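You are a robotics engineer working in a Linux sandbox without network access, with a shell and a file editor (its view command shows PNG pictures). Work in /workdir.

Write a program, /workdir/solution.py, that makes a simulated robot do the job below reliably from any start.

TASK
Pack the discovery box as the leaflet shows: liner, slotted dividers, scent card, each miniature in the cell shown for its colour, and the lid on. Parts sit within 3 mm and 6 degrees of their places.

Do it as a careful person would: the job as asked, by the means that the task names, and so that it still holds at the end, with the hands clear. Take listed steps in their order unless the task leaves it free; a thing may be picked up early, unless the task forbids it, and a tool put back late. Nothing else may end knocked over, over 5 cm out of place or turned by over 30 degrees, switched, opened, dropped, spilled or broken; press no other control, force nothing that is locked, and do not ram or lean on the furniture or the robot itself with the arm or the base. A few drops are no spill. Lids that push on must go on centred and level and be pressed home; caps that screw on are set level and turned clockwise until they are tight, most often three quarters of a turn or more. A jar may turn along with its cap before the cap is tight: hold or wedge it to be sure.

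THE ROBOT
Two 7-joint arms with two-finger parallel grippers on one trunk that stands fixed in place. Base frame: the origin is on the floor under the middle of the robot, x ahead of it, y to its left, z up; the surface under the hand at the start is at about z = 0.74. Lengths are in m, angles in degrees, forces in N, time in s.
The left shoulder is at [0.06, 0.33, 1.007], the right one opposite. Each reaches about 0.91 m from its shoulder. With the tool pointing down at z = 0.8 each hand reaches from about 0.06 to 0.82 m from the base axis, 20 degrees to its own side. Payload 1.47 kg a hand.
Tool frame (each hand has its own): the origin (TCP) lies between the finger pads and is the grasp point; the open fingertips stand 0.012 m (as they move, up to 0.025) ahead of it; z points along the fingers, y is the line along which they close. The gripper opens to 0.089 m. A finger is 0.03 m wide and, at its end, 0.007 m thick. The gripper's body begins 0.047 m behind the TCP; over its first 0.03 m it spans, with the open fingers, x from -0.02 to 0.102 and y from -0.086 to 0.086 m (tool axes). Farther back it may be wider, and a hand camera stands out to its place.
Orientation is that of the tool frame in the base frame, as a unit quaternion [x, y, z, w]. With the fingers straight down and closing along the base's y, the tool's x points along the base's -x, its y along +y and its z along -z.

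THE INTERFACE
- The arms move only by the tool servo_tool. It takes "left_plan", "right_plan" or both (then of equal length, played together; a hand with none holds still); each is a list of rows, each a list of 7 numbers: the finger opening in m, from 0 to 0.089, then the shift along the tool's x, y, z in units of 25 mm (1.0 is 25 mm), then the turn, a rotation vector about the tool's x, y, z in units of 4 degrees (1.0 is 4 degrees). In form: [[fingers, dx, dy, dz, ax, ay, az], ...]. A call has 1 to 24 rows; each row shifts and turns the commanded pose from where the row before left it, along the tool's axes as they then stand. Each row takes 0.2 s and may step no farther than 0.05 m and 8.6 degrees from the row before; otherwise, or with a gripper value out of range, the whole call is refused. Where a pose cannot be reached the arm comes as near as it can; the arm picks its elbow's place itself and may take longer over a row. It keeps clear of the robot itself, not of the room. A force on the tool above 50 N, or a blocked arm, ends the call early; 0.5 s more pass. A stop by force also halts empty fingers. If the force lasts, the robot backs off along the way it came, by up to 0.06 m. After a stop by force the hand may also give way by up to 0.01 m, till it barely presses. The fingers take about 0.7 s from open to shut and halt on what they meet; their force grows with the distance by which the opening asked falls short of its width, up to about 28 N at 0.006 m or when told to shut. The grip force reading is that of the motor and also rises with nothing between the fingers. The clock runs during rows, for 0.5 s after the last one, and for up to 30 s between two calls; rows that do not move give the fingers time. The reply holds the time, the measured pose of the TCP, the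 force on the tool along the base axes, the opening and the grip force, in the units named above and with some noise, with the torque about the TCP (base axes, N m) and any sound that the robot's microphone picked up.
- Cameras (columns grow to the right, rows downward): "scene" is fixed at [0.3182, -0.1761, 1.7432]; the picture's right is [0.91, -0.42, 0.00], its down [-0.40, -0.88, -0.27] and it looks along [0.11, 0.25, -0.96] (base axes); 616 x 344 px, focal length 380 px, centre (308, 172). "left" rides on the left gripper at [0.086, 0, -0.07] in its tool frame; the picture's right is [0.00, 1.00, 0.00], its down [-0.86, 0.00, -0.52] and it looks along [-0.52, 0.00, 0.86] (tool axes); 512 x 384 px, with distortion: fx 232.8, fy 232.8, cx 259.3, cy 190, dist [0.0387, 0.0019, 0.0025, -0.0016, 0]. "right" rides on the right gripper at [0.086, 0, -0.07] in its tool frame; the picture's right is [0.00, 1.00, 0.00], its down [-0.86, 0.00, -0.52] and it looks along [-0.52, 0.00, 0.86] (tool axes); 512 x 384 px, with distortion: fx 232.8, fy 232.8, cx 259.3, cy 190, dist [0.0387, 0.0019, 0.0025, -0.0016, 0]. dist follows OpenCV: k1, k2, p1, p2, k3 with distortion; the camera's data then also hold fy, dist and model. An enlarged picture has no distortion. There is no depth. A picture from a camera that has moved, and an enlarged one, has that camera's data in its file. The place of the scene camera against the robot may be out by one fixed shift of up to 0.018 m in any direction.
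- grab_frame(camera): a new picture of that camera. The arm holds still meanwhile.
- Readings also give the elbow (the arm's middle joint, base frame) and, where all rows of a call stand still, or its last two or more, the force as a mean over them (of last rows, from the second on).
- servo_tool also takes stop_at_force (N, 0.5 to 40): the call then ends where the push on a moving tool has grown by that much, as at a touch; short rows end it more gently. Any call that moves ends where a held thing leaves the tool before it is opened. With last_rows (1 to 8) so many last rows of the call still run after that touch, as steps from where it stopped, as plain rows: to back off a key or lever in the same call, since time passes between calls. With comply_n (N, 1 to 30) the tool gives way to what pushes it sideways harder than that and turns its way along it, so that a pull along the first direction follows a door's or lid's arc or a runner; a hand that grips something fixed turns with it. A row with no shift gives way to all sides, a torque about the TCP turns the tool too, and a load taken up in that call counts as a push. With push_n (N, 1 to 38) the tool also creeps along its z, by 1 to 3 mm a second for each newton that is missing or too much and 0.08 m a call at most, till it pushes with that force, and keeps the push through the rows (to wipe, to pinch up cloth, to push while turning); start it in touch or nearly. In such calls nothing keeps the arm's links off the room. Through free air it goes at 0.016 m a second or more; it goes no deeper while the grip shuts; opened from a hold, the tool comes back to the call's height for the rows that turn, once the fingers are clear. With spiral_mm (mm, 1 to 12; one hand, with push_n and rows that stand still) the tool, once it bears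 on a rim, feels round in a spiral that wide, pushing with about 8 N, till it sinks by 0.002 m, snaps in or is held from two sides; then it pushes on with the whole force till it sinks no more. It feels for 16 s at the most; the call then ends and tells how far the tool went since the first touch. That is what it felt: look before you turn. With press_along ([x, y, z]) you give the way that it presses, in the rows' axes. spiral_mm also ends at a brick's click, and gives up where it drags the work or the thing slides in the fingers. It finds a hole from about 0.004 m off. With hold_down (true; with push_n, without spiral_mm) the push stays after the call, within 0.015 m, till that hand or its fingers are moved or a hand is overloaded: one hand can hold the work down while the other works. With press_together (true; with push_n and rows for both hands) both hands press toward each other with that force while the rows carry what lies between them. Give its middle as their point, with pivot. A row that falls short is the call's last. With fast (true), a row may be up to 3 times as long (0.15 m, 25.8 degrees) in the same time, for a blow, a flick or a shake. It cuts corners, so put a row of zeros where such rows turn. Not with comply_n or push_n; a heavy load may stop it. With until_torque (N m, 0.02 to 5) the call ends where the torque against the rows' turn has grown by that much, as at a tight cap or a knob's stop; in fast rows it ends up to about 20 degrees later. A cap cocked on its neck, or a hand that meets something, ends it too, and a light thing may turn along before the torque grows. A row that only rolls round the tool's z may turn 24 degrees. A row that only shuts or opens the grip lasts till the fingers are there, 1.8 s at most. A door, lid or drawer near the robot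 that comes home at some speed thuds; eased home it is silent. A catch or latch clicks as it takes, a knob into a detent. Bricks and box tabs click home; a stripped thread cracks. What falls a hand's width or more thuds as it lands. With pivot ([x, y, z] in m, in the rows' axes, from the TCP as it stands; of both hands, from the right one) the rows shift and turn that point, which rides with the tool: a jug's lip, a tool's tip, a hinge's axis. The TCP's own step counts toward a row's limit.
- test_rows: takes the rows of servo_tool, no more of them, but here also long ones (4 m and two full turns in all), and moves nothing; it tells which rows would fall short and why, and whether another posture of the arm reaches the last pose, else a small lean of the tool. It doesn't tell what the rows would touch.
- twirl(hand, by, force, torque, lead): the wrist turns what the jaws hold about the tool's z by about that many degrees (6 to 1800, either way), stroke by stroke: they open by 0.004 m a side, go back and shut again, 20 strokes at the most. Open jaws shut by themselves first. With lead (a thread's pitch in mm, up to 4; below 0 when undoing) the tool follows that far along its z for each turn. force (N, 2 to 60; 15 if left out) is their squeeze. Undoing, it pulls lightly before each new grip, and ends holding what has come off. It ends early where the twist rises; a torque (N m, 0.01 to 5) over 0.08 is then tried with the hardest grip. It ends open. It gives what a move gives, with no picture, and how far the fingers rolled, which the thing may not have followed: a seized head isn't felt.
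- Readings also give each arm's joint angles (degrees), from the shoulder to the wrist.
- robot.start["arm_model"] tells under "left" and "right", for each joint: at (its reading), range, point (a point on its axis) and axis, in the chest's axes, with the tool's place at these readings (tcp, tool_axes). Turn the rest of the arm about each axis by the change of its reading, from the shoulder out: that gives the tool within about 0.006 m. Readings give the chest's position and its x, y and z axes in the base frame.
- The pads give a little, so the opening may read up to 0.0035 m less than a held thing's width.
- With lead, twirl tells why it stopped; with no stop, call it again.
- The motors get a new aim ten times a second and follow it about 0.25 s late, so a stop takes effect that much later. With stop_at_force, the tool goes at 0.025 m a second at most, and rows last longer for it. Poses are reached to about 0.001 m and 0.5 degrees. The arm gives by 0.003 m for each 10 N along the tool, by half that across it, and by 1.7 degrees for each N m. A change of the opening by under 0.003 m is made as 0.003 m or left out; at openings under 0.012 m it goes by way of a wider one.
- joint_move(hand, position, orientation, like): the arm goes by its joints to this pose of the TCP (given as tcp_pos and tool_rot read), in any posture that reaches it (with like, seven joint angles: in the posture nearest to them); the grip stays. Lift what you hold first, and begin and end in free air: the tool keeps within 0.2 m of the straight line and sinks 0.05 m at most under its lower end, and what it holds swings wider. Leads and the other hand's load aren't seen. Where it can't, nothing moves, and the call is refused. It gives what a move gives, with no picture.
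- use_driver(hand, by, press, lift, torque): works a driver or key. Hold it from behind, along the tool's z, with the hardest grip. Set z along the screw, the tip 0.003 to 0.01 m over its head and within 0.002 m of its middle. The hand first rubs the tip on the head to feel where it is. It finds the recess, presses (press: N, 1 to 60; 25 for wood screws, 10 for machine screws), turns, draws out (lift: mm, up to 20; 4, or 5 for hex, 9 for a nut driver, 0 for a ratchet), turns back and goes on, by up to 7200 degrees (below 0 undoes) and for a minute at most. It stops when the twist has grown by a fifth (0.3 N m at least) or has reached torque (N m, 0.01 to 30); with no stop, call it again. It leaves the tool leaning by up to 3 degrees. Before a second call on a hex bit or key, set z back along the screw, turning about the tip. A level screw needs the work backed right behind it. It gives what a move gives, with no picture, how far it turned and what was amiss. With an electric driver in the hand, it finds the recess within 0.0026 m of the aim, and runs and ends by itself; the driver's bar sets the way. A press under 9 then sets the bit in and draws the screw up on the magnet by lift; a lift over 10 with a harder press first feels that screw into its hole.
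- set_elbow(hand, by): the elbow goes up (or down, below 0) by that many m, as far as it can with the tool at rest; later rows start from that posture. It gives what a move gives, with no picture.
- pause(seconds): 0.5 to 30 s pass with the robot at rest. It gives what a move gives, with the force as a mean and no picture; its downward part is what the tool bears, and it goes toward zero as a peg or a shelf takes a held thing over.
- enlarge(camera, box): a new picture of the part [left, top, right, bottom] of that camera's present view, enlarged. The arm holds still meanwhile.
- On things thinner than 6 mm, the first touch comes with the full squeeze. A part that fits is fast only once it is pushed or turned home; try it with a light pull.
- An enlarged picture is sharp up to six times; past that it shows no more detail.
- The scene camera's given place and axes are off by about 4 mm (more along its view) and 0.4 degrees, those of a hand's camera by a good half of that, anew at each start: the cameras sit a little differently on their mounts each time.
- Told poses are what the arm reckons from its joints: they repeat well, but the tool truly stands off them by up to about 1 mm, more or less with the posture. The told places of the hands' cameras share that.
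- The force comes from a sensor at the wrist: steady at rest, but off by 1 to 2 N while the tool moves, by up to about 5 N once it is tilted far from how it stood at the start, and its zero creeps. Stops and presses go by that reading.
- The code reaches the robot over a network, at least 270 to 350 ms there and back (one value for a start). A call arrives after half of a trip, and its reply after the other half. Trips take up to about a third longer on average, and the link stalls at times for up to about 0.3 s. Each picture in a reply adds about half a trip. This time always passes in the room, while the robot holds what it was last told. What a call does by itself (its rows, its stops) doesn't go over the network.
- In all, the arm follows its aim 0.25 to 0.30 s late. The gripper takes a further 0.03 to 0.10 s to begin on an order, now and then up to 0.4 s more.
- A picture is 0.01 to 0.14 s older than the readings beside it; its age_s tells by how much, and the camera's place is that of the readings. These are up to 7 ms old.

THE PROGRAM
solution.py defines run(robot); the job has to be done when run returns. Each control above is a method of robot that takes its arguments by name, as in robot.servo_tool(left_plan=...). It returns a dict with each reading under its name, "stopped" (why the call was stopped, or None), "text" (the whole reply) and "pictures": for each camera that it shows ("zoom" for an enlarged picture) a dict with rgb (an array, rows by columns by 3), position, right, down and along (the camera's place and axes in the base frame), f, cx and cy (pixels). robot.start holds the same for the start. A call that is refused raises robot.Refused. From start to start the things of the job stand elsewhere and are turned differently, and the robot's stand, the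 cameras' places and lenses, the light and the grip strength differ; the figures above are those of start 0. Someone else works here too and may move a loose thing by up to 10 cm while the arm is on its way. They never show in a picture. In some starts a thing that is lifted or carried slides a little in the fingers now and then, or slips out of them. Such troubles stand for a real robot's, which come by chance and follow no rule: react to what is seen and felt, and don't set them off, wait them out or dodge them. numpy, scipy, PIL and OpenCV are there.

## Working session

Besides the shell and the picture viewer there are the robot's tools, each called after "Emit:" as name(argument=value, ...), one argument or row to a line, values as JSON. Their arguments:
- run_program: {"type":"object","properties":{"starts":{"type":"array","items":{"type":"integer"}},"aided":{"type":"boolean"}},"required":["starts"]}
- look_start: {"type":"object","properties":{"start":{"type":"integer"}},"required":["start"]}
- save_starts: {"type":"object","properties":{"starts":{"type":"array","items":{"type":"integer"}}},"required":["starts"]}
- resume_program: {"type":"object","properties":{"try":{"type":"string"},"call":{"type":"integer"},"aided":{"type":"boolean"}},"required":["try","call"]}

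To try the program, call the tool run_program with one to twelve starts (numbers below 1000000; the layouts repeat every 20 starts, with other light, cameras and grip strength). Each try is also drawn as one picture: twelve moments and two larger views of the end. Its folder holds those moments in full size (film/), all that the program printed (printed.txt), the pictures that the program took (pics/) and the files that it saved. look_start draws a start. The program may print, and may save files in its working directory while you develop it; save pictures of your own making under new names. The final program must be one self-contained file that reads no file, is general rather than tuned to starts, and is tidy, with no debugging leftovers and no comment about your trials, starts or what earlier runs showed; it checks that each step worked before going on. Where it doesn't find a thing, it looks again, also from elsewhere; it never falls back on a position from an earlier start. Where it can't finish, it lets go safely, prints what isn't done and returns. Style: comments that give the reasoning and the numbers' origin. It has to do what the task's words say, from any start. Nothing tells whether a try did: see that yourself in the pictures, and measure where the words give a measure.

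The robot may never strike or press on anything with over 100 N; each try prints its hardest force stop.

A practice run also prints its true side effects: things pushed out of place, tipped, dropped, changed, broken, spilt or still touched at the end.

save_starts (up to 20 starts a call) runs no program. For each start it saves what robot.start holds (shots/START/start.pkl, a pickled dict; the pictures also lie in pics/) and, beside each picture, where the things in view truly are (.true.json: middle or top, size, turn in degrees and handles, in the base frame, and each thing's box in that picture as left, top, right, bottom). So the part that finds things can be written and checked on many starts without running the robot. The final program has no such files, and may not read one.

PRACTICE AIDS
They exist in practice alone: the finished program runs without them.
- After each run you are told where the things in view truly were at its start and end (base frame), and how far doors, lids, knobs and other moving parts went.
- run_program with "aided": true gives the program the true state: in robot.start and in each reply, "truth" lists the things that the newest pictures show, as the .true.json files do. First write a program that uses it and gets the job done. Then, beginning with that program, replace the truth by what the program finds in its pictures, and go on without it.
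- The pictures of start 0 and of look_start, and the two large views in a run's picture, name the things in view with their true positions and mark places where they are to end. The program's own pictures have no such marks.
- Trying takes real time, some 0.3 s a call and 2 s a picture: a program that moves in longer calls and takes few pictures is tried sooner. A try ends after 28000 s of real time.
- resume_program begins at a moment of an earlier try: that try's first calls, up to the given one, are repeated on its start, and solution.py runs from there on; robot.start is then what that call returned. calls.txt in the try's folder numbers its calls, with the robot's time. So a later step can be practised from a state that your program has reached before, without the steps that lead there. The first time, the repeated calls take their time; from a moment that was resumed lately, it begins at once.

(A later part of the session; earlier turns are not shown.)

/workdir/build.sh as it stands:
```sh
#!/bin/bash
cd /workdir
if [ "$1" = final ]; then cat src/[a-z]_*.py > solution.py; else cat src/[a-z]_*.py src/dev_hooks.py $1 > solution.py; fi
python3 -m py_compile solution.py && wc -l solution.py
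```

```bash
cd /workdir && cat src/d_arm.py && sed -n 1,330p src/e_job.py
```

```text
# ---------------------------------------------------------------- the arms

OPEN = 88.8
CARRY = TABLE + 165  # the TCP's height in transit: a held part clears all on the table by 25
REST_JOINTS = [-15, -40, 0, 136, 0, 84, -15]  # elbow up, hand down, all rolls near their middle


def hand_blocks(gap):
    """The gripper's body, its camera and its fingers in the tool frame, each with the numbers of
    points that stand for it."""
    inner, tip = gap / 2, finger_tip(gap)
    blocks = [(block((-35, 35), (-65, 65), (-160, -45)), (2, 6, 7)),
              (block((60, 112), (-22, 22), (-100, -63)), (3, 3, 2))]
    for s in (-1, 1):
        blocks += [(block((-15, 15), (s * inner, s * (inner + 7.5)), (tip - 30, tip)), (6, 2, 6)),
                   (block((-8, 8), (s * inner, s * (inner + 14)), (tip - 30, tip - 6)), (3, 2, 4))]
    return blocks


@cache
def hand_points(gap):
    return np.array([point for solid, counts in hand_blocks(gap)
                     for point in itertools.product(*map(np.linspace, *solid, counts))])


def hands_fit(A, gap_a, B, gap_b):
    """Whether two hands at these poses stay 8 clear of each other."""
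    points = apply(inverse(A) @ B, hand_points(gap_b))
    return all(np.maximum(low - points, points - high).max(1).min() > 8
               for (low, high), _ in hand_blocks(gap_a))


class Arm:
    def __init__(self, robot, side):
        self.robot, self.side, self.reading = robot, side, robot.start
        self.aim = self.pose  # the controller's commanded pose, from which rows count
        self.opening = OPEN
        self.load, self.load_width = None, 0.0
        self.mishaps = []  # tool poses that it did not get to
        self.lens = View(robot.start["pictures"][side])
        self.wood = self.lens.wood
        self.lens_distortion = robot.start["pictures"][side].get("dist", np.zeros(5))
        self.mount = inverse(self.pose) @ self.lens.told
        self.mount_error = np.eye(4)
        model = robot.start["arm_model"][side]
        joints = 1000 * np.array(model["point"])
        self.shoulder = joints[0] + 1000 * np.array(robot.start["chest position"])
        self.stretch = np.linalg.norm(joints[3] - joints[0]) + np.linalg.norm(joints[4] - joints[3])
        roll_axis, to_tcp = np.array(model["axis"][6]), 1000 * np.array(model["tcp"]) - joints[4]
        self.hand_length = abs(to_tcp @ roll_axis)
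        self.wrist_offset = np.linalg.norm(np.cross(to_tcp, roll_axis))
        self.mirror = 1 if side == "left" else -1
        self.rest = tool_down((330, 400 * self.mirror, TABLE + 320), 180)

    # --- readings

    @property
    def pose(self):
        T = pose(1000 * np.array(self.reading[self.side + "_tcp_pos"]))
        T[:3, :3] = Rotation.from_quat(self.reading[self.side + "_tool_rot"]).as_matrix()
        return T

    @property
    def gap(self):
        return 1000 * self.reading[self.side + "_finger_gap"]

    @property
    def joints(self):
        return self.reading[self.side + "_joint angles"]

    @property
    def force(self):
        return np.array(self.reading[self.side + "_contact_force"])

    def solids(self):
        """Pads, ribs and links of the fingers and the gripper's body, each 1 oversize."""
        inner, tip = self.gap / 2 - 0.5, finger_tip(self.gap) + 1
        blocks = [block((-32, 32), (-70, 70), (-160, -40))]
        for s in (-1, 1):
            blocks += [block((-16, 16), (s * inner, s * (inner + 8.5)), (-20, tip)),
                       block((-9, 9), (s * inner, s * (inner + 15)), (-20, tip - 5)),
                       block((-15, 15), (s * inner, s * (inner + 55)), (-47, tip - 40))]
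        return [(self.pose, b) for b in blocks]

    # --- what the arm can reach

    def bearing(self, T):
        return np.degrees(np.arctan2(T[1, 3] - self.shoulder[1], T[0, 3] - self.shoulder[0]))

    def slack(self, T):
        """How far the arm is from fully stretched with the tool at T, or from folding up against
        itself or the trunk; the latter bounds are those that test_rows gives."""
        wrist = T[:3, 3] - self.hand_length * T[:3, 2] - self.shoulder
        ahead = wrist @ T[:3, 2]
        aside = np.linalg.norm(wrist - ahead * T[:3, 2])
        return min(self.stretch - np.hypot(ahead, aside - self.wrist_offset),
                   np.hypot(*wrist[:2]) - 190 + 0.45 * min(wrist[2], 0), wrist[0] - 110, T[0, 3] - 210)

    def roll(self, T):
        """The last joint's angle at T with the elbow up: zero with the camera facing outward."""
        return self.mirror * wrap(yaw_of(T) - self.bearing(T) - 180)

    # --- moving

    def play(self, poses, opening=None, **options):
        """Run through the poses. Returns why the robot stopped early, or None."""
        self.opening = self.opening if opening is None else min(opening, OPEN)
        for first in range(0, len(poses), 24):
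            rows, before = [], self.aim
            for T in poses[first:first + 24]:
                step = inverse(before) @ T
                rows.append([float(v) for v in (self.opening / 1000, *step[:3, 3] / 25,
                                                *turn_of(step) / 4)])
                before = T
            self.reading = self.robot.servo_tool(**{self.side + "_plan": rows}, **options)
            self.aim = before
            if self.reading["stopped"]:
                self.aim = self.pose
            self.check_load()
            if self.reading["stopped"]:
                return self.reading["stopped"]
        return None

    def check_load(self):
        """A load that is lost between two calls shows only in the fingers having shut."""
        if self.load and (self.gap < max(self.load_width - 8, 0.5)
                          or "left the tool" in (self.reading["stopped"] or "")):
            thing = self.load
            self.let_go(None)
            raise Dropped(f"the {thing.name} slipped out of the fingers")

    def let_go(self, carrier):
        self.load.ride_on(carrier)
        self.load = None

    @property
    def twist(self):
        """The shoulder's and forearm's rolls wind up on servo moves; their limit is 175."""
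        if self.joints[5] < 20:  # once the wrist is past straight, it may come back the wrong way
            return 175
        return max(abs(self.joints[0]), abs(self.joints[2]), 1.5 * abs(self.joints[4]))

    def untwist(self):
        """Go to the rest posture by the joints. If there is no way from here, there may be one
        next time."""
        with contextlib.suppress(self.robot.Refused):
            self.reading = self.robot.joint_move(
                hand=self.side, position=list(self.rest[:3, 3] / 1000), like=REST_JOINTS,
                orientation=list(Rotation.from_matrix(self.rest[:3, :3]).as_quat()))
            self.aim = self.pose
            self.check_load()

    def follow_reading(self, share):
        """Correct the reckoned commanded pose by part of what the arm reports."""
        error = inverse(self.aim) @ self.pose
        self.aim = self.aim @ pose(share * error[:3, 3], share * turn_of(error))

    def settle(self):
        """The arm creeps on by up to 1 after a move has ended; wait for that."""
        self.reading = self.robot.pause(seconds=0.5)
        self.check_load()
        self.follow_reading(0.5)

    def path(self, start, goal, roll, speed):
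        """Rows from start to goal that ease in and out, turning the way the last joint allows."""
        swing = wrap(self.bearing(goal) - self.bearing(start))
        turn = min((wrap(yaw_of(goal) - yaw_of(start)) + k for k in (-360, 0, 360)),
                   key=lambda d: abs(roll + self.mirror * (d - swing)) + 0.05 * abs(d))
        turned = upright(yaw=turn) @ start
        lean = turn_of(inverse(turned) @ goal)
        shift = goal[:3, 3] - start[:3, 3]
        # Easing peaks at 1.5 times the mean step; a row may turn 8.6 degrees.
        count = int(max(np.linalg.norm(shift) / speed, (abs(turn) + np.linalg.norm(lean)) / 5.5)) + 2
        poses = []
        for t in np.arange(1, count + 1) / count:
            t = t * t * (3 - 2 * t)
            T = upright(yaw=t * turn) @ start @ pose(turn=t * lean)
            T[:3, 3] = start[:3, 3] + t * shift
            poses.append(T)
        return poses, roll + self.mirror * (turn - swing)

    def move(self, *goals, opening=None, speed=30.0):
        """Go through free air to each goal in turn."""
        poses, start, roll = [], self.aim, self.joints[6]
        for goal in goals:
            if max(difference(start, goal)) > 0.05 or not poses:
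                more, roll = self.path(start, goal, roll, speed)
                poses, start = poses + more, goal
        stopped = self.play(poses, opening)
        off, turned = difference(self.pose, goals[-1])
        if stopped or off > 4 or turned > 2:
            self.aim = self.pose
            raise Short(f"the {self.side} hand did not arrive ({stopped or f'{off:.0f} mm short'})")
        self.follow_reading(0.5)

    def feel_to(self, goal, force, step):
        """A straight move that ends at a touch. The stop comes 0.25 s late, so rows of `step` mm
        add about 4 N per mm. Returns how far short of the goal the hand ended."""
        start = self.aim
        count = max(1, int(np.ceil(difference(start, goal)[0] / step)))
        whole = inverse(start) @ goal
        poses = [start @ pose(t * whole[:3, 3], t * turn_of(whole))
                 for t in np.arange(1, count + 1) / count]
        stopped = self.play(poses, stop_at_force=force)
        short = (goal[:3, 3] - self.pose[:3, 3]) @ unit(goal[:3, 3] - start[:3, 3])
        return max(short, 0.01) if stopped else 0.0

    def grip(self, opening):
        self.play([self.aim], opening)

    # --- the hand's camera

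    def looking_at(self, point, distance, yaw, lean):
        """The tool pose that has `point` a little above the middle of the picture, clear of the
        fingers: the camera looks 31 degrees off their direction, the point lies 27 off."""
        T = tool_down((0, 0, 0), yaw, lean)
        ray = np.array([-np.sin(np.radians(27)), 0, np.cos(np.radians(27))])
        T[:3, 3] = point - apply(T, self.mount[:3, 3] + distance * ray)
        return T

    def picture(self, points=None):
        """A new picture, enlarged as far as it goes while it still holds the points."""
        height, width = self.lens.rgb.shape[:2]
        if points is not None:
            seen = apply(inverse(self.pose @ self.mount @ self.mount_error), points)
            flat = seen[:, :2] / np.maximum(seen[:, 2:], 1)
            radial = 1 + self.lens_distortion[0] * np.minimum(np.sum(flat ** 2, 1, keepdims=True), 2)
            pixels = np.clip(flat * radial * self.lens.focal + self.lens.centre, 0, (width, height))
            low, high = pixels.min(0), pixels.max(0)
            half = np.array([width, height]) / 2 * max(*(high - low) / (width, height), 1 / 6)
            middle = np.clip((low + high) / 2, half, (width, height) - half)
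            if half[0] < 0.43 * width:
                box = [int(round(v)) for v in (*(middle - half), *(middle + half))]
                reply = self.robot.enlarge(camera=self.side, box=box)
                return View(reply["pictures"]["zoom"], self.mount_error, self.solids(), self.wood)
        picture = self.robot.grab_frame(camera=self.side)["pictures"][self.side]
        wood = wood_in(picture["rgb"])
        self.wood = self.wood if wood is None else wood
        return View(picture, self.mount_error, self.solids(), self.wood)



# ---------------------------------------------------------------- the bench: what is where

def cheapest(options):
    """Of tuples that begin with a cost, the one with the lowest."""
    return min(options, key=lambda option: option[0], default=(np.inf,))


def insist(step, *arguments):
    """Try a step up to three times."""
    for _ in range(2):
        try:
            return step(*arguments)
        except Lost:
            raise
        except Trouble as trouble:
            print(f"Trouble: {trouble}.")
    return step(*arguments)


class Bench:
    """The things on the table, and moving the arms among them."""

    def __init__(self, robot):
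        self.arms = self.left, self.right = Arm(robot, "left"), Arm(robot, "right")
        self.leaflet, self.lid = Thing("leaflet", Leaflet()), Thing("lid", Lid())
        self.box, self.liner = Thing("box", Box()), Thing("liner", Liner())
        self.plates = []
        self.rack = Thing("rack", Rack(self.plates))
        self.plates += [Thing(name, shape, upright(0, y, z), self.rack) for name, shape, y, z in (
            ("first black divider", BLACK_DIVIDER, -60, 12),
            ("second black divider", BLACK_DIVIDER, -30, 12),
            ("first yellow divider", YELLOW_DIVIDER, 0, 12),
            ("second yellow divider", YELLOW_DIVIDER, 30, 12), ("scent card", CARD, 60, 4))]
        self.slots = {plate: plate.local for plate in self.plates}
        self.miniatures = {c: Thing(c + " miniature", Miniature(c)) for c in SCENTS}
        # In this order they are spotted: what is found first rules out its place for the rest.
        self.things = [self.leaflet, self.lid, self.box, self.rack, self.liner,
                       *self.miniatures.values(), *self.plates]
        self.base = self.box  # what the next part is set into or onto
        self.table = self.bare = None

    def around(self, thing):
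        """The other things whose places are known and that no hand holds."""
        return [other for other in self.things
                if other is not thing and other.known and other.carrier not in self.arms]

    def on_table(self, points):
        return (self.table.inset(points) > 8) & (self.leaflet.inset(points) < 0)

    def strain(self, arm, T):
        """How awkward a tool pose is: about 0.1 if easy, infinite if it cannot be done."""
        lean = 180 - tilt_of(T)
        slack = min(arm.slack(T), arm.slack(raised(T, max(CARRY - T[2, 3], 0))))
        if slack < 6 or lean > 100 or abs(arm.roll(T)) > 150 or (room := self.leaflet_room(T)) < 4:
            return np.inf
        # What stands beyond our table is unknown, so a low hand should not hang over its edge.
        hand = apply(T, hand_points(OPEN))
        overhang = -self.table.inset(hand[hand[:, 2] < TABLE + 140]).min(initial=0)
        across = max(-arm.mirror * T[1, 3], 0)
        mishaps = sum(is_near(T, old, 25, 20) for old in arm.mishaps)
        return ((arm.roll(T) / 130) ** 4 + 8 / slack + overhang / 30 + across / 300
                + max(18 - room, 0) / 2 + 6 * mishaps)

    def effort(self, arm, thing, T, grip):
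        """The strain of gripping a thing at T, and more the nearer the hand comes to all else."""
        tool = T @ grip
        hand = apply(tool, hand_points(thing.shape.span(grip) + 8))
        if 180 - tilt_of(tool) > 62 or hand[:, 2].min() < TABLE + 2:
            return np.inf
        cost = self.strain(arm, tool)
        if cost < np.inf and thing.carrier is not self.rack:
            room = min(other.distance(hand) for other in self.around(thing))
            cost += np.interp(room, (-10, 0, 3, 10), (40, 6, 1, 0))
        return cost

    def leaflet_room(self, T):
        """How far the hand stays from the leaflet's board and what props it up."""
        x, y, z = apply(inverse(self.leaflet.pose @ Leaflet.board) @ T, hand_points(OPEN)).T
        return np.maximum.reduce([abs(x) - 210, -y, z - 300]).min()

    def go(self, arm, goal, opening=None):
        """Take an arm somewhere over the table, with the other one out of its way. An arm that
        has wound itself up to a joint's limit gets there from its rest posture."""
        for other in self.arms:
            if other is not arm or (arm.twist > 150 and not arm.load):
                self.park(other)
        try:
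            self.travel(arm, goal, opening)
        except Short:
            self.park(arm, force=True)
            arm.mishaps.append(goal)
            self.travel(arm, goal, opening)
            arm.mishaps.pop()

    def travel(self, arm, goal, opening=None):
        """Rise to carrying height, cross over and come down; if the leaflet is in the way, cross
        by way of a point nearer to the robot."""
        up, over = (raised(T, max(CARRY - T[2, 3], 0)) for T in (arm.aim, goal))
        route = [up, over, goal]
        if self.table and min(map(self.leaflet_room, arm.path(up, over, arm.joints[6], 30)[0])) < 15:
            nearer = up.copy()
            nearer[:3, 3] = (self.leaflet.pose[0, 3] - 200, (up[1, 3] + over[1, 3]) / 2, CARRY + 40)
            route.insert(1, nearer)
        arm.move(*route, opening=opening)

    def park(self, arm, force=False):
        if difference(arm.aim, arm.rest)[0] > 10:
            try:
                self.travel(arm, arm.rest)
            except Short:
                if arm.pose[2, 3] < CARRY - 10:  # too low for a move by the joints
                    raise
                force = True
            force = force or arm.twist > 90
        if force:
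            arm.untwist()


class Lookout(Bench):
    """Finding things with the hands' cameras."""

    def picture(self, arm, points=None):
        view = arm.picture(points)
        view.solids += arm.load.solids() if arm.load else []
        return view

    def overview(self, shift=0.0):
        """Views that cover the whole table, taken with the free hands."""
        views = []
        for arm in self.arms:
            if not arm.load:
                m = arm.mirror
                for x, y, lean in ((380, 270, 20), (630, 250, 30), (460 + 40 * m, 0, 30 + 5 * m)):
                    self.go(arm, tool_down((x - shift, y * m, TABLE + 330), 180, lean), OPEN)
                    views.append(arm.picture())
        return views

    def survey(self, shift=0.0):
        """Spot all that stands on the table before the work begins."""
        chart = TableMap(self.overview(shift), *WORKPLACE)
        # The table is the rectangle round all wide stretches of wood.
        wood, mat = (ndimage.binary_opening(chart.layer(colour, 0) > 0.7, np.ones((21, 21)))
                     for colour in ("wood", "mat"))
        middle, size, yaw = cv2.minAreaRect(chart.points[wood][:, :2].astype(np.float32))
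        self.table = Thing("table", Shape(), upright(*middle, TABLE, yaw))
        self.table.shape.extent = block(*(np.array([-0.5, 0.5]) * s for s in (*size, 0)))
        loose = [thing for thing in self.things if thing.carrier is None]
        for i, thing in enumerate(loose):
            self.spot(thing, chart, loose[:i], thing.shape.turns)
        # What is not wood, mat or the place of a part is someone else's thing: keep 45 from it.
        ours = (chart.layer("wood", 0) + chart.layer("mat", 0) * ndimage.binary_dilation(mat, iterations=25)) > 0.6
        for thing in self.around(self.leaflet):
            ours |= thing.inset(chart.points) > -30
        ours = ndimage.binary_closing(ours, iterations=2)
        self.bare = chart.points[ndimage.distance_transform_edt(ours) * chart.cell > 45][::23]
        return [thing.name for thing in loose if not thing.known]

    def spot(self, thing, chart, others, turns):
        """Update a thing's pose from its colour pattern, away from the others' places."""
        allowed = self.table.inset(chart.points) > (60 if thing is self.leaflet else 5)
        for other in others:
            if other is not thing and other.known and other.carrier is None:
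                allowed &= other.inset(chart.points) < -8
        T, score = chart.spot(thing.shape, allowed, turns)
        if score < 0.3:
            return False
        thing.pose = raised(T, 1 + (Box.floor if self.box.carrier is thing else 0))
        return True

    def spot_near(self, thing, view, radius, turns):
        middle, reach = thing.pose[:2, 3], radius + np.abs(thing.shape.extent[:, 0]).max() + 40
        before = thing.pose
        if self.spot(thing, TableMap([view], middle - reach, middle + reach), self.things[:5], turns) \
                and np.linalg.norm(thing.pose[:2, 3] - middle) < radius:
            return True
        thing.pose = before
        return False

    def viewpoints(self, point, arm, distance, leans=(0, 55)):
        """Tool poses for looking at a point, as (strain, pose). Upright or leaning by 55, the
        camera looks down at 27 degrees off the vertical."""
        found = []
        for yaw, lean in itertools.product(range(0, 360, 30), leans):
            T = arm.looking_at(point, distance + 0.8 * lean, yaw, lean)
            found.append((self.strain(arm, T) + lean / 100, T))
        return [option for option in found if option[0] < np.inf]

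    def look_round(self, point, distance, radius, count):
        """Views of a point from several sides, by the free hand that gets round it best."""
        def ease(arm):
            return sum(1 / (1 + cost) for cost, _ in self.viewpoints(point, arm, distance))
        arm = max((arm for arm in self.arms if not arm.load), key=ease)
        views, options = [], self.viewpoints(point, arm, distance)

        def likeness_of_ray(T):
            return max((unit(apply(T, arm.mount[:3, 3]) - point) @ unit(view.eye - point)
                        for view in views), default=0)
        while options and len(views) < count:
            _, index = cheapest((cost + 12 * likeness_of_ray(T) + difference(T, arm.aim)[1] / 300, i)
                                for i, (cost, T) in enumerate(options))
            with contextlib.suppress(Short):  # another side will do
                self.go(arm, options.pop(index)[1], OPEN)
                views.append(arm.picture(point + corners_of(np.zeros((2, 3)), radius)))
        return views

    def measure(self, thing, arm):
        """Fit a thing from where the hand is. Returns the view, or None if it isn't there."""
        shape, before = thing.shape, thing.pose
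        view = self.picture(arm, thing.corners(25))
        turns = shape.turns if shape.symmetry == 4 else yaw_of(before) + np.arange(-8, 9, 2)
        self.spot_near(thing, view, 25, turns)  # glare may hide its colour; then start from before
        best = fit_turned([view], shape, [thing.pose @ upright(yaw=turn) for turn in shape.guesses],
                          shape.spread)
        thing.pose = best.pose if best.merit > 0.6 else before
        return view if best.merit > 0.6 else None

    def look_at(self, thing, arms, distance, tried=()):
        """Take the first arm that can to an easy, untried viewpoint. Returns the arm, or None."""
        cost, *choice = cheapest(
            (cost + rank + sum(difference(T, old)[1] < 45 for old in tried), arm, T)
            for rank, arm in enumerate(arms) if not arm.load
            for cost, T in self.viewpoints(thing.middle, arm, distance))
        if cost == np.inf:
            return None
        self.go(*choice, OPEN)
        return choice[0]

    def locate(self, thing, arms):
        """Measure a large thing from close by. If it is not where it was, look round there from
        higher up, and then over the whole table. Returns the close view."""
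        tried = []
        for attempt in range(5):
            arm = self.look_at(thing, arms, 250, tried)
            if arm:
                tried.append(arm.aim)
                view = self.measure(thing, arm)
                if view:
                    return view
                print(f"The {thing.name} is not where it was; looking for it.")
                self.look_at(thing, [arm], 380)
                if attempt != 2 and self.spot_near(thing, self.picture(arm), 150, thing.shape.turns):
                    continue
            chart = TableMap(self.overview(20 * attempt), *WORKPLACE)
            self.spot(thing, chart, self.things[:5], thing.shape.turns)
        raise Lost(f"the {thing.name} was not found")

    def locate_in_rack(self, plate, arms):
        """A plate has 3 of play along its slot and leans a little, so it gets a fit of its own."""
        plate.local = self.slots[plate]
        view = self.locate(self.rack, arms)
        view.solids += [(self.rack.pose, Rack.extent)]
        view.solids += [solid for other in self.plates if other is not plate
                        and other.carrier is self.rack for solid in other.solids()]
        result = fit([view], plate.shape, plate.pose, (1.5, 0.5, 0.2, 1.5, 0.2, 0.7),
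                     plate.pose @ upright(z=12))
        if result.matched < 0.6:
            plate.ride_on(None)
            raise Trouble(f"the {plate.name} is not in its slot")
        plate.pose = result.pose

    def locate_fallen(self, thing, seat):
        """Seek a plate, the liner or the lid in any attitude: where it fell, then round there,
        then all over the table. A clear fit ends the search; else the best one counts."""
        shape, fell, best = thing.shape, thing.middle, Fit(None)
        seeds = [self.base.pose @ seat @ upright(yaw=turn) for turn in (0, 180)]
        if thing in self.slots:
            seeds.append(self.rack.pose @ self.slots[thing])
        for attempt in range(3):
            points = [fell]
            if attempt:
                views = self.look_round(fell, 320, 300, 3) if attempt == 1 else self.overview()
                region = (fell, 220, 4) if attempt == 1 else (self.table.middle, 550, 6)
                found = ColourSpace(views, *region, self.around(thing), self.on_table).search(shape, 60)
                points = [apply(T, shape.extent.mean(0)) for T in found[:3]]
            for point in points:
                best = max(best, self.examine_fallen(thing, point, seeds), key=lambda result: result.merit)
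                if best.merit > 0.74 - 0.05 * attempt:
                    thing.pose = best.pose
                    return
        raise Lost(f"the {thing.name} was not found")

    def examine_fallen(self, thing, point, seeds):
        """Look at a place from three sides and fit the thing there. If it lies off the middle of
        the views, look again."""
        shape = thing.shape
        for _ in range(2):
            views = self.look_round(point, 220, 90, 3)
            if len(views) < 3:
                return Fit(None)
            result = fit_loose(ColourSpace(views, point, 110, 2.5, self.around(thing), self.on_table),
                               shape, seeds)
            before, point = point, apply(result.pose, shape.extent.mean(0))
            if result.merit < 0.6 or np.linalg.norm((point - before)[:2]) < 40:
                break
        if shape.slotted and slots_show(views, shape, result.pose) < 0:
            result.pose = result.pose @ shape.upside_down
        return result

    def locate_miniature(self, thing, arms):
        """One view is enough for a miniature that still stands where it stood. Any other is
        sought by its colour, first nearby and then all over the table, in any attitude."""
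        if thing.settled:
            arm = self.look_at(thing, arms, 200)
            if arm and self.measure(thing, arm):
                return
            print(f"The {thing.name} is not as it was; looking for it.")
        middle, examined = thing.middle, []
        for attempt in range(3):
            if attempt == 0:
                views, region = self.look_round(middle, 320, 300, 3), (middle[:2] - 190, middle[:2] + 190)
            else:
                views, region = self.overview(40 * attempt - 40), WORKPLACE
            for point in self.blobs(thing, views, region)[:3]:
                if sum(np.linalg.norm(point - old) < 20 for old in examined) < 2:
                    examined.append(point)
                    if self.examine(thing, point):
                        return
        raise Lost(f"the {thing.name} was not found")

    def blobs(self, thing, views, region):
        """Where a miniature may be by its colour, the likeliest places first. Other parts and
        the leaflet's drawings have such colours too."""
        axes = [np.arange(low, high, 3.0)
                for low, high in zip((*region[0], TABLE), (*region[1], TABLE + 95))]
        points = np.stack(np.meshgrid(*axes, indexing="ij"), -1)
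        score = colour_blobs(views, thing.shape.colour, points) if views else 0 * points[..., 0]
        peaks = (score == ndimage.maximum_filter(score, 15)) & (score > 0.03)
        merit = score[peaks] * np.exp(-np.linalg.norm(points[peaks] - thing.middle, axis=1) / 300)
        return [point for point in points[peaks][np.argsort(-merit)]
                if self.table.inset(point) > 0 and self.leaflet.inset(point) < 10
```

```bash
cd /workdir && sed -n 331,860p src/e_job.py
```

```text
                and all(other.distance(point, other.shape.solids) > 8 for other in self.around(thing))]

    def examine(self, thing, point):
        """Look at a place from three sides and fit the miniature there, if it is there. In a
        cell too little of it shows for a fit, but the cell tells its pose."""
        views, colour = self.look_round(point, 210, 55, 3), thing.shape.colour
        if len(views) < 3:
            return False
        cells = [self.liner.pose @ upright(*cell) for cell in CELLS if self.base is self.liner]
        found = [T for T in cells if cap_shows(views, colour, T) > 0.7]
        if not found:
            result = fit_fallen(views, thing.shape, point)
            if result.merit < 0.56 or cap_shows(views, colour, result.pose) < 0.5:
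                return False
            found = [result.pose]
        thing.pose = found[0]
        thing.settled = tilt_of(thing.pose) < 5 and self.box.inset(thing.middle) < 0
        return True

    def calibrate(self, arm):
        """A hand's camera sits up to 6 mm off its told place. Views of one thing from several
        sides, upright and leaning, only agree once that is allowed for."""
        def ease(thing):  # the box's rounded, glossy rim is the hardest to measure
            return (sum(cost < 1 for cost, _ in self.viewpoints(thing.middle, arm, 250))
                    - 8 * (thing is self.box))
        for thing in sorted((self.liner, self.lid, self.box), key=ease, reverse=True):
            views, used = [self.locate(thing, [arm])], [arm.aim]
            for lean in (0, 0, 55, 55):
                cost, *view = cheapest((60 * cost - min(difference(T, old)[1] for old in used), T)
                                       for cost, T in self.viewpoints(thing.middle, arm, 250, [lean]))
                if cost < 30:
                    self.go(arm, *view)
                    used += view
                    views.append(self.picture(arm, thing.corners(12)))
            result = fit_mount(views, thing.shape, thing.pose)
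            if result:
                arm.mount_error, thing.pose = result
                return
        raise Trouble(f"the {arm.side} camera could not be calibrated")

    def read_leaflet(self):
        """The colours of the nine cells, row by row from the card, out of the drawing "from above"."""
        shape = self.leaflet.shape
        for yaw, lean in ((0, 75), (15, 68), (-15, 68), (0, 55)):
            middle = apply(self.leaflet.pose, shape.drawn(0, 0))
            heading = yaw_of(self.leaflet.pose) - 90 + yaw
            arm = min(self.arms, key=lambda a: self.strain(a, a.looking_at(middle, 300, heading, lean)))
            self.go(arm, arm.looking_at(middle, 300, heading, lean))
            view = arm.picture(middle + corners_of(np.zeros((2, 3)), 45))
            frame = fit([view], shape, self.leaflet.pose, (4, 4, 1, 0.3, 0.3, 1),
                        upright(*middle, yaw_of(self.leaflet.pose)))
            # Each dot is a cap 14 wide; the paper beside the drawing is the reference for white.
            spots = [[shape.drawn(x + dx, y - Liner.offset + dy) for dx in (-2, 2) for dy in (-2, 2)]
                     for x, y in CELLS]
            paper = [[shape.drawn(x, y) for x in (-75, 75) for y in (-30, 30)]]
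            rgb = np.median(view.sample(view.smooth, apply(frame.pose, spots + paper)), 1)
            hsv = cv2.cvtColor((1.2 * rgb[None, :9] / rgb[9]).astype(np.float32), cv2.COLOR_RGB2HSV)
            match = np.array([likeness(hsv[0], colour) for colour in SCENTS]).T
            cells, colours = optimize.linear_sum_assignment(-match)
            if frame.matched > 0.7 and np.sort(match[cells, colours])[1] > 0.5:
                self.leaflet.pose = frame.pose
                return [SCENTS[k] for k in colours]
        raise Trouble("the leaflet could not be read")

    def view_of_load(self, arm):
        """A picture of as much of the load as the fingers leave to be seen."""
        corners = apply(arm.load.local, corners_of(arm.load.shape.extent, 6))
        return arm.picture(apply(arm.pose, [*corners[corners[:, 0] > -30], (0, 0, 10)]))

    def measure_held(self, arm, view, doubtful):
        """Fit the load, which may have slid or turned between the pads. Where it does not stand
        out from what lies behind it, a second picture with another background settles it."""
        thing, tool, view.solids = arm.load, arm.pose, arm.solids()
        guess, pads = thing.pose, tool @ pose((0, 0, finger_tip(arm.gap) - 6))
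        spread = np.array([1.2, 0.6, 1.2, 0.3, 1.2, 2.5 if thing.shape.symmetry == 4 else 0.4])
        best = fit([view], thing.shape, guess, spread, pads)
        if best.matched < 0.88 or doubtful:
            arm.move(min((upright(x, y, 10) @ arm.aim for x in (-85, 85) for y in (-85, 85)),
                         key=lambda T: self.strain(arm, T)))
            second = self.view_of_load(arm)
            second.pose, second.solids = view.pose, view.solids  # the load rides with the camera
            best, wider = (fit([view, second], thing.shape, guess, spread * scale, pads)
                           for scale in (1, (3, 1, 3, 1, 4, 2)))
            best = wider if wider.matched > best.matched + 0.1 else best
        if best.matched > 0.55:
            thing.local = inverse(tool) @ best.pose
        if best.matched <= 0.55 or not thing.shape.suits(inverse(thing.local)):
            raise Trouble(f"the {thing.name} does not sit in the fingers as it should")

    def measure_base(self, arm):
        """Fit the box or liner from where the hand is. Returns the view, or None if it has gone."""
        view = self.picture(arm, self.base.corners(6))
        view.solids += [solid for thing in self.things if thing.carrier is self.base
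                        for solid in thing.solids()]
        result = fit([view], self.base.shape, self.base.pose, (1.5, 1.5, 0.7, 0.5, 0.5, 0.8))
        if result.matched > 0.6:
            self.base.pose = result.pose
            return view
        return None


class Planner(Lookout):
    """Choosing the arm, the grip and the way round in which a part goes into its seat."""

    def best_seat(self, arm, shape, grip, seat):
        """The easiest of a seat's equal turns for a grip, as (strain, turned seat)."""
        options = []
        for k in range(shape.symmetry):
            turned = seat @ upright(yaw=360 * k / shape.symmetry)
            cost = self.strain(arm, self.base.pose @ turned @ grip)
            if isinstance(shape, Miniature):
                # Next to the card there is room only for fingers that close along it.
                across = abs((turned @ grip)[1, 1])
                cost += np.inf if seat[1, 3] > 30 and across > 0.3 else across * (1 - across) * 4
            options.append((cost, turned))
        return cheapest(options)

    def direct_plans(self, thing, T, seat):
        """All ways to take a thing from T to a seat in one go, as (cost, arm, grip). A lean adds
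        reach, but beyond 20 degrees the fingers would not clear the cells."""
        for arm, lean in itertools.product(self.arms, thing.shape.leans[:3]):
            for grip in thing.shape.grips(lean):
                cost = self.effort(arm, thing, T, grip)
                if cost < np.inf:
                    yield cost + self.best_seat(arm, thing.shape, grip, seat)[0] + (lean / 10) ** 2, arm, grip

    def free_spots(self, thing, count):
        """Places of bare wood with room for a thing and the fingers; those first that both arms
        reach well."""
        room = np.linalg.norm(np.ptp(thing.shape.extent, axis=0)) / 2 + 22
        spots = self.bare[self.table.inset(self.bare) > room]
        for other in self.around(thing):
            spots = spots[other.inset(spots) < -room]
        chosen = []
        for spot in spots[np.argsort(np.linalg.norm(spots - (450, 0, TABLE), axis=1))]:
            if len(chosen) < count and all(np.linalg.norm(spot - other) > 60 for other in chosen):
                chosen.append(spot)
        return chosen

    def relay_plans(self, thing, grips, attitudes, onward):
        """Ways to set a thing down on a free spot for a new grip, as (cost, arm, grip, place).
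        onward(place) is what the rest will cost from there."""
        picks = sorted(((self.effort(arm, thing, thing.pose, grip) + extra, arm, grip)
                        for arm in self.arms for extra, grip in grips), key=lambda pick: pick[0])
        for spot, heading in itertools.product(self.free_spots(thing, 10), range(0, 360, 45)):
            for equals in attitudes:
                places = [upright(*spot, heading) @ attitude for attitude in equals]
                cost, *plan = cheapest((cost + self.effort(arm, thing, place, grip), arm, grip, place)
                                       for cost, arm, grip in picks[:24] if cost < np.inf
                                       for place in places)
                if cost < np.inf:
                    yield cost + onward(places[0]), *plan

    def second_grips(self, shape, grip):
        """The grips by which the other hand can take over a plate that is held by `grip`."""
        return [other for other in shape.top_grips()
                if hands_fit(grip, shape.span(grip) + 8, other, 16)]

    def meetings(self, giver, taker):
        """Ways for the taker to get the giver's plate, as (cost, giver's pose, taker's pose). The
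        hands meet in front of the robot, each pointing away from its own side."""
        shape, held = giver.load.shape, inverse(giver.load.local)
        for grip in self.second_grips(shape, held):
            apart = unit(grip[:3, 2] - held[:3, 2])
            aligned = np.eye(4)
            aligned[:3, :3] = Rotation.align_vectors([giver.mirror * Y], [apart])[0].as_matrix()
            for yaw, pitch in itertools.product(range(-60, 61, 30), range(0, 360, 20)):
                T = (upright(450, 0, TABLE + 210, yaw) @ pose(turn=(0, pitch, 0)) @ aligned
                     @ pose(-shape.extent.mean(0)))
                hands = (giver, T @ held), (taker, T @ grip)
                yield (sum(self.strain(arm, tool) + (1 + tool[2, 2]) ** 2 for arm, tool in hands)
                       + abs(grip[0, 3]) / 20 + abs(yaw) / 100, T @ held, T @ grip)

    def plan(self, thing, seat):
        """Which arm takes a thing by which grip, and the place on the table where it has to be
        set down for a new grip (None if it can go straight to its seat)."""
        shape = thing.shape
        if thing in self.plates and thing.carrier is None:
            plans = [(self.effort(arm, thing, thing.pose, grip)
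                      + (self.best_seat(arm, shape, grip, seat)[0] if shape.suits(grip) else 3), arm, grip, None)
                     for grip in shape.fallen_grips() if shape.suits(grip) or self.second_grips(shape, grip)
                     for arm in self.arms]
        elif isinstance(shape, Miniature) and tilt_of(thing.pose) > 12:
            # It is stood up at once if a grip allows that, else first laid down a better way round.
            def onward(place):
                return 0 if tilt_of(place) < 1 else 4 + min(
                    self.effort(arm, thing, place, grip) for arm in self.arms
                    for grip in shape.fallen_grips() if grip[2, 2] < -0.5)
            plans = list(self.relay_plans(
                thing, [(0, grip) for grip in shape.fallen_grips()],
                [[np.eye(4)], [shape.lying @ upright(yaw=90 * k) for k in range(4)]], onward))
        else:
            plans = [(*plan, None) for plan in self.direct_plans(thing, thing.pose, seat)]
            if cheapest(plans)[0] > 2.5 and not isinstance(shape, Plate):
                @cache
                def from_spot(x, y):
                    return 2 + cheapest(self.direct_plans(thing, upright(x, y, TABLE), seat))[0]
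                plans += self.relay_plans(
                    thing, [(lean / 50, grip) for lean in shape.leans for grip in shape.grips(lean)],
                    [[np.eye(4)]], lambda place: from_spot(*place[:2, 3]))
        cost, *plan = cheapest(plans)
        if cost == np.inf:
            raise Lost(f"the {thing.name} is out of reach")
        return plan

    def likely_arms(self, thing, seat):
        """The arms, the one that will probably take the thing first."""
        plans = list(self.direct_plans(thing, thing.pose, seat))
        return sorted(self.arms, key=lambda arm: min(
            [cost for cost, by, _ in plans if by is arm]
            + [9 + np.linalg.norm(thing.pose[:3, 3] - arm.shoulder)]))


# ---------------------------------------------------------------- the job

# The seats leave 0.5 to 1 of play, about what the arm errs by: where it is blocked, try beside.
# The camera is least sure along the tool's x, so that way comes first.
NUDGES = np.array([(0, 0), (0, 0), (-0.8, 0), (0.8, 0), (0, 0.8), (0, -0.8), (-1.6, 0), (1.6, 0),
                   (1.2, 1.2), (-1.2, -1.2), (1.2, -1.2), (-1.2, 1.2)])


class Packer(Planner):
    def pick(self, arm, thing, grip):
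        """Come down with the fingers 4.5 clear on each side, shut them and lift."""
        T, width = thing.pose @ grip, thing.shape.span(grip)
        up = unit(Z - T[2, 1] * T[:3, 1])  # as near to the vertical as the pads allow
        top = max(thing.corners()[:, 2].max(), TABLE + 62)  # nothing else stands higher than that
        hover = max(top + 8 - apply(T, hand_points(OPEN if width > 50 else width))[:, 2].min(), 20)
        self.go(arm, pose(hover * up) @ T, opening=width + 9)
        thing.settled, thing.taken_from = False, thing.pose
        beyond = thing.shape.beyond(grip)
        if arm.feel_to(T, 4, 2.5) > 2:
            arm.mishaps.append(T)
            arm.move(pose(hover * up) @ T)
            raise Trouble(f"the fingers met something above the {thing.name}")
        if beyond:
            arm.feel_to(T @ pose((0, 0, beyond)), 2, 0.6)
        arm.grip(0)
        if not -3.5 < arm.gap - width < 1.5 or arm.gap < 0.5:
            arm.grip(max(arm.gap, width) + 8)
            arm.move(pose(hover * up) @ T)
            raise Trouble(f"the fingers missed the {thing.name}")
        # The pads centre and square it; only the hand's error along them stays.
        error = inverse(arm.pose) @ T
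        thing.local = pose(error[:3, 3] * (1, 0, 1), turn_of(error) * Y) @ inverse(grip)
        thing.carrier, arm.load, arm.load_width = arm, thing, arm.gap
        if arm.feel_to(raised(arm.aim, 20), 10, 4):
            raise Trouble(f"the {thing.name} did not come free")

    def hand_over(self, giver):
        """Pass a plate to the other hand, which takes it by its upper edge. Returns that arm."""
        thing, shape = giver.load, giver.load.shape
        taker, = (arm for arm in self.arms if arm is not giver)
        self.go(giver, raised(giver.aim, max(CARRY - giver.aim[2, 3], 0)))
        if giver.load_width > 20:  # held by its edges it may have tipped, and its face shows well
            view = giver.picture(thing.corners(8))
            thing.pose = fit([view], shape, thing.pose, (1.5, 0.5, 1.5, 8, 3, 0.5),
                             giver.pose @ pose((0, 0, finger_tip(giver.gap)))).pose
            if slots_show([view], shape, thing.pose) < -0.1:
                thing.pose = thing.pose @ shape.upside_down
        cost, *poses = cheapest(self.meetings(giver, taker))
        if cost == np.inf:
            raise Trouble(f"the other hand has no room to take the {thing.name}")
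        self.go(giver, poses[0])
        T = giver.pose @ inverse(poses[0]) @ poses[1]
        grip, ready = inverse(thing.pose) @ T, T @ pose((0, 0, -45))
        taker.mishaps.append(T)
        self.travel(taker, ready, opening=16)
        if taker.feel_to(T, 3, 2.5) < 2:
            taker.grip(0)
        if not 0.5 < taker.gap < 4:
            taker.grip(16)
            taker.move(ready)
            giver.grip(0)
            raise Trouble(f"the {taker.side} hand missed the {thing.name}")
        taker.mishaps.pop()
        giver.let_go(taker)
        thing.local, taker.load, taker.load_width = inverse(grip), thing, taker.gap
        giver.grip(giver.gap + 10)
        giver.move(giver.aim @ pose((0, 0, -60)))
        return taker

    def release(self, arm, carrier):
        arm.let_go(carrier)
        arm.grip(arm.gap + 6.5)
        arm.move(raised(arm.aim, 30))

    def set_down(self, arm, place):
        thing = arm.load

        def at(height):
            return raised(place, height) @ inverse(thing.local)
        self.go(arm, at(70))
        if arm.feel_to(at(16), 4, 4):  # it may hang lower than is known, but not by that much
            arm.move(at(70))
            self.bare = self.bare[np.linalg.norm(self.bare - place[:3, 3], axis=1) > 70]
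            raise Trouble(f"the spot for the {thing.name} is not free")
        arm.feel_to(at(-8), 3, 1)
        self.release(arm, None)
        thing.pose, thing.settled = place, tilt_of(place) < 1

    def put_aside(self, arm):
        """Set the load down, the way it hangs, on whatever free spot the hand reaches, or else
        where it came from."""
        thing, grip = arm.load, inverse(arm.load.local)
        attitudes = [np.eye(4)]
        if isinstance(thing.shape, Miniature):
            attitudes += [thing.shape.lying @ upright(yaw=90 * k) for k in range(4)]
        places = [(self.effort(arm, thing, place, grip) + tilt_of(place) / 30, place)
                  for spot in self.free_spots(thing, 12) for heading in range(0, 360, 30)
                  for place in upright(*spot, heading) @ attitudes]
        self.set_down(arm, cheapest(places + [(20, thing.taken_from)])[1])

    def line_up(self, arm, seat, doubtful):
        """Hover over the seat and measure both it and the load. Returns the seat as it is used."""
        thing, shape = arm.load, arm.load.shape
        for _ in range(3):
            cost, turned = self.best_seat(arm, shape, inverse(thing.local), seat)
            if cost == np.inf:
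                raise Trouble(f"the seat of the {thing.name} is out of this hand's reach")

            def hover():  # 10 over the card's top
                foot = self.base.pose @ turned
                return raised(foot, TABLE + 72 - foot[2, 3]) @ inverse(thing.local)
            self.go(arm, hover() @ pose(shape.peek))
            arm.settle()
            view = self.measure_base(arm)
            if view:
                self.measure_held(arm, view if shape.wide else self.view_of_load(arm), doubtful)
                arm.move(hover())
                return turned
            self.locate(self.base, self.arms)
        raise Trouble(f"the {self.base.name} does not show under the {thing.name}")

    def lower(self, arm, home):
        """Feel down along the seat's own axis; a box with one corner on the mat leans by over a
        degree. Returns how far above home the load has stopped."""
        shape, axis = arm.load.shape, self.base.pose[:3, 2]
        stop = shape.stop_short(inverse(arm.load.local))

        def at(height):
            return pose(height * axis) @ home

        def height():
            return (arm.pose[:3, 3] - home[:3, 3]) @ axis

        def tipped(unloaded):
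            """If only the liner's far wall meets the rim, 1.6 N tip it in the fingers. That is too
            little for a stop, but shows in the mean force at rest."""
            arm.settle()
            return arm.force[2] - unloaded[2] > 1
        arm.move(at(shape.mouth + 10))
        arm.settle()
        unloaded = arm.force
        if arm.feel_to(at(shape.mouth - 6), 4, 0.8) or (arm.load is self.liner and tipped(unloaded)):
            return height()
        if arm.feel_to(at(max(stop, 4)), 5, 2) < 1.5:
            for force in (shape.push, shape.push + 3):
                if height() > stop + 2:
                    arm.feel_to(at(stop or -6), force, 0.7)
        return height()

    def insert(self, arm, seat):
        """Set the load into its seat, and let go if it has got there."""
        thing, shape = arm.load, arm.load.shape
        for attempt, nudge in enumerate(NUDGES * (1.5 if shape.wide else 1)):
            turned = self.line_up(arm, seat, doubtful=attempt > 1)
            height = self.lower(arm, self.base.pose @ turned @ inverse(thing.local) @ upright(*nudge))
            # What is well in is pushed the rest of the way: if it were wedged, pulling it out
            # would lift its seat. The mat lies 4 under the box's floor, so without a floor the
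            # box has been moved.
            if -3 < height < max(shape.loose, 2.5) and (shape.wide or self.measure_base(arm)):
                self.release(arm, self.base)
                thing.local = turned
                if shape.loose and height > 2:
                    self.press(arm, thing, height)
                return
            # A slide in the fingers runs nearly along the camera's line of sight and is easily
            # missed, but where the load has met the rim or the floor tells how low it hangs.
            slid = height - shape.mouth if height > shape.mouth - 3.5 else height if height < 14 else 0
            thing.pose = raised(thing.pose, -slid)
            arm.feel_to(pose((shape.mouth + 10 + slid - height) * self.base.pose[:3, 2]) @ arm.aim, 10, 4)
        raise Trouble(f"the {thing.name} does not go in")

    def press(self, arm, thing, height):
        """Push a thing home with shut fingers, harder if it stays more than 2 proud."""
        grip = min(thing.shape.grips(0), key=lambda grip: sum(difference(thing.pose @ grip, arm.aim)))
        T = raised(thing.pose @ grip, thing.shape.reach_down(grip))
        for force in (5, 10, 15):
            arm.move(raised(T, height + 12), opening=0)
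            arm.feel_to(raised(T, -6), force, 1)
            height = arm.pose[2, 3] - T[2, 3]
            arm.move(raised(T, height + 30))
            if height < 2:
                break
        if not -3 < height < 15:  # it is not in its seat, or only loosely
            thing.ride_on(None)
            raise Trouble(f"the {thing.name} has not gone home")
        if height > 2.5:
            raise Lost(f"the {thing.name} is stuck {height:.0f} mm proud")

    def is_seated(self, shape, T, seat):
        """Whether T is within 2.5 mm and 5 degrees of a seat, one way round or another."""
        return any(is_near(T, self.base.pose @ seat @ upright(yaw=turn), 2.5, 5)
                   for turn in range(0, 360, 360 // shape.symmetry))

    def fetch(self, thing, seat):
        """Find a thing and take it, with a grip that will do for its seat. Returns the arm, or
        None if the thing is found in its seat."""
        for _ in range(5):
            arms = self.likely_arms(thing, seat)
            if thing.carrier is self.rack:
                self.locate_in_rack(thing, arms)
            elif isinstance(thing.shape, Miniature):
                self.locate_miniature(thing, arms)
            elif thing.settled and thing not in self.plates:
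                self.locate(thing, arms)
            else:
                self.locate_fallen(thing, seat)
            if self.is_seated(thing.shape, thing.pose, seat):
                thing.ride_on(self.base)
                return None
            arm, grip, place = self.plan(thing, seat)
            self.pick(arm, thing, grip)
            if place is None:
                return arm
            self.set_down(arm, place)
        raise Trouble(f"the {thing.name} gives no grip that suits its seat")

    def pack(self, thing, seat):
        """Fetch a thing and set it into its seat, starting afresh after each trouble."""
        for _ in range(8):
            try:
                if thing.carrier in self.arms and thing not in self.plates:
                    self.put_aside(thing.carrier)
                arm = thing.carrier if thing.carrier in self.arms else self.fetch(thing, seat)
                if arm and thing in self.plates and not thing.shape.suits(inverse(thing.local)):
                    arm = self.hand_over(arm)
                if arm:
                    self.insert(arm, seat)
                return
            except Dropped as trouble:
                print(f"Trouble: {trouble}.")
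                thing.pose = upright(*thing.pose[:2, 3], TABLE, yaw_of(thing.pose))
            except Lost:
                raise
            except Trouble as trouble:
                print(f"Trouble: {trouble}.")
        raise Lost(f"the {thing.name} could not be packed")

    def prepare(self):
        """Find everything, read the leaflet and calibrate. Returns the cells' colours."""
        for arm in self.arms[::-1]:
            self.park(arm)
        if self.survey() and self.survey(40) and (missing := self.survey(-40)):
            raise Lost(f"not found: {', '.join(missing)}")
        colours = insist(self.read_leaflet)
        for arm in self.arms[::-1]:
            insist(self.calibrate, arm)
        return colours

    def check_cells(self, colours):
        """Look into the box and pack again any miniature whose cap does not show in its cell."""
        views = self.look_round(self.liner.middle + 30 * Z, 230, 70, 3)
        for colour, cell in zip(colours, CELLS):
            thing = self.miniatures[colour]
            if cap_shows(views, colour, thing.pose) < 0.5:
                print(f"The {thing.name} does not show in its cell; looking again.")
                thing.ride_on(None)
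                self.pack(thing, upright(*cell))

    def pack_level(self, thing, seat):
        """Pack the liner or the lid and look at it. Either only gets down and lies level if all
        its walls have gone past the rim below, and then it is centred to 1."""
        self.pack(thing, seat)
        result = fit(self.look_round(thing.middle, 250, 85, 2), thing.shape, thing.pose, thing.shape.spread)
        off = inverse(self.base.pose @ seat) @ result.pose
        if result.matched < 0.75 or not -4 < off[2, 3] < 2 or tilt_of(off) > 2:
            thing.ride_on(None)
            raise Trouble(f"the {thing.name} does not show in its place")

    def work(self):
        colours = self.prepare()
        insist(self.locate, self.box, self.arms)
        # The box takes the liner either way round; the card's side goes where it is easy to reach.
        seats = [upright(yaw=yaw) @ upright(0, -Liner.offset, Box.floor) for yaw in (0, 180)]
        insist(self.pack_level, self.liner, min(seats, key=lambda seat: min(
            self.strain(self.left, self.box.pose @ seat @ upright(0, 56) @ grip)
            for grip in CARD.grips(0))))
        # From now on the liner is what is measured, and the box goes with it.
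        self.liner.ride_on(None)
        self.box.ride_on(self.liner)
        self.base = self.liner
        half = Liner.pitch / 2
        seats = (upright(0, half), upright(0, -half), upright(half, yaw=90), upright(-half, yaw=90),
                 upright(0, np.mean(Liner.pocket)))
        for plate, seat in zip(self.plates, seats):
            self.pack(plate, seat)
        for colour, cell in zip(colours, CELLS):
            self.pack(self.miniatures[colour], upright(*cell))
        self.check_cells(colours)
        insist(self.pack_level, self.lid, upright(0, Liner.offset, Box.height - Box.floor))

    def unpacked(self):
        liner = [] if self.base is self.liner else [self.liner]
        return liner + [thing for thing in (*self.plates, *self.miniatures.values(), self.lid)
                        if thing.carrier is not self.liner]

    def withdraw(self):
        """Leave with empty hands, well clear of everything."""
        for arm in sorted(self.arms, key=lambda arm: not arm.load):
            with contextlib.suppress(Trouble):
                if arm.load:
                    insist(self.put_aside, arm)
                self.park(arm)


def run(robot):
    packer = Packer(robot)
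    try:
        packer.work()
        print("The box is packed and closed.")
    except (Trouble, robot.Refused) as trouble:
        names = ", ".join(thing.name for thing in packer.unpacked())
        print(f"Not done: {trouble}." + (f" Not packed: {names}." if names else ""))
    packer.withdraw()
```

```bash
cd /workdir && ./build.sh
```

```text
2283 solution.py
```

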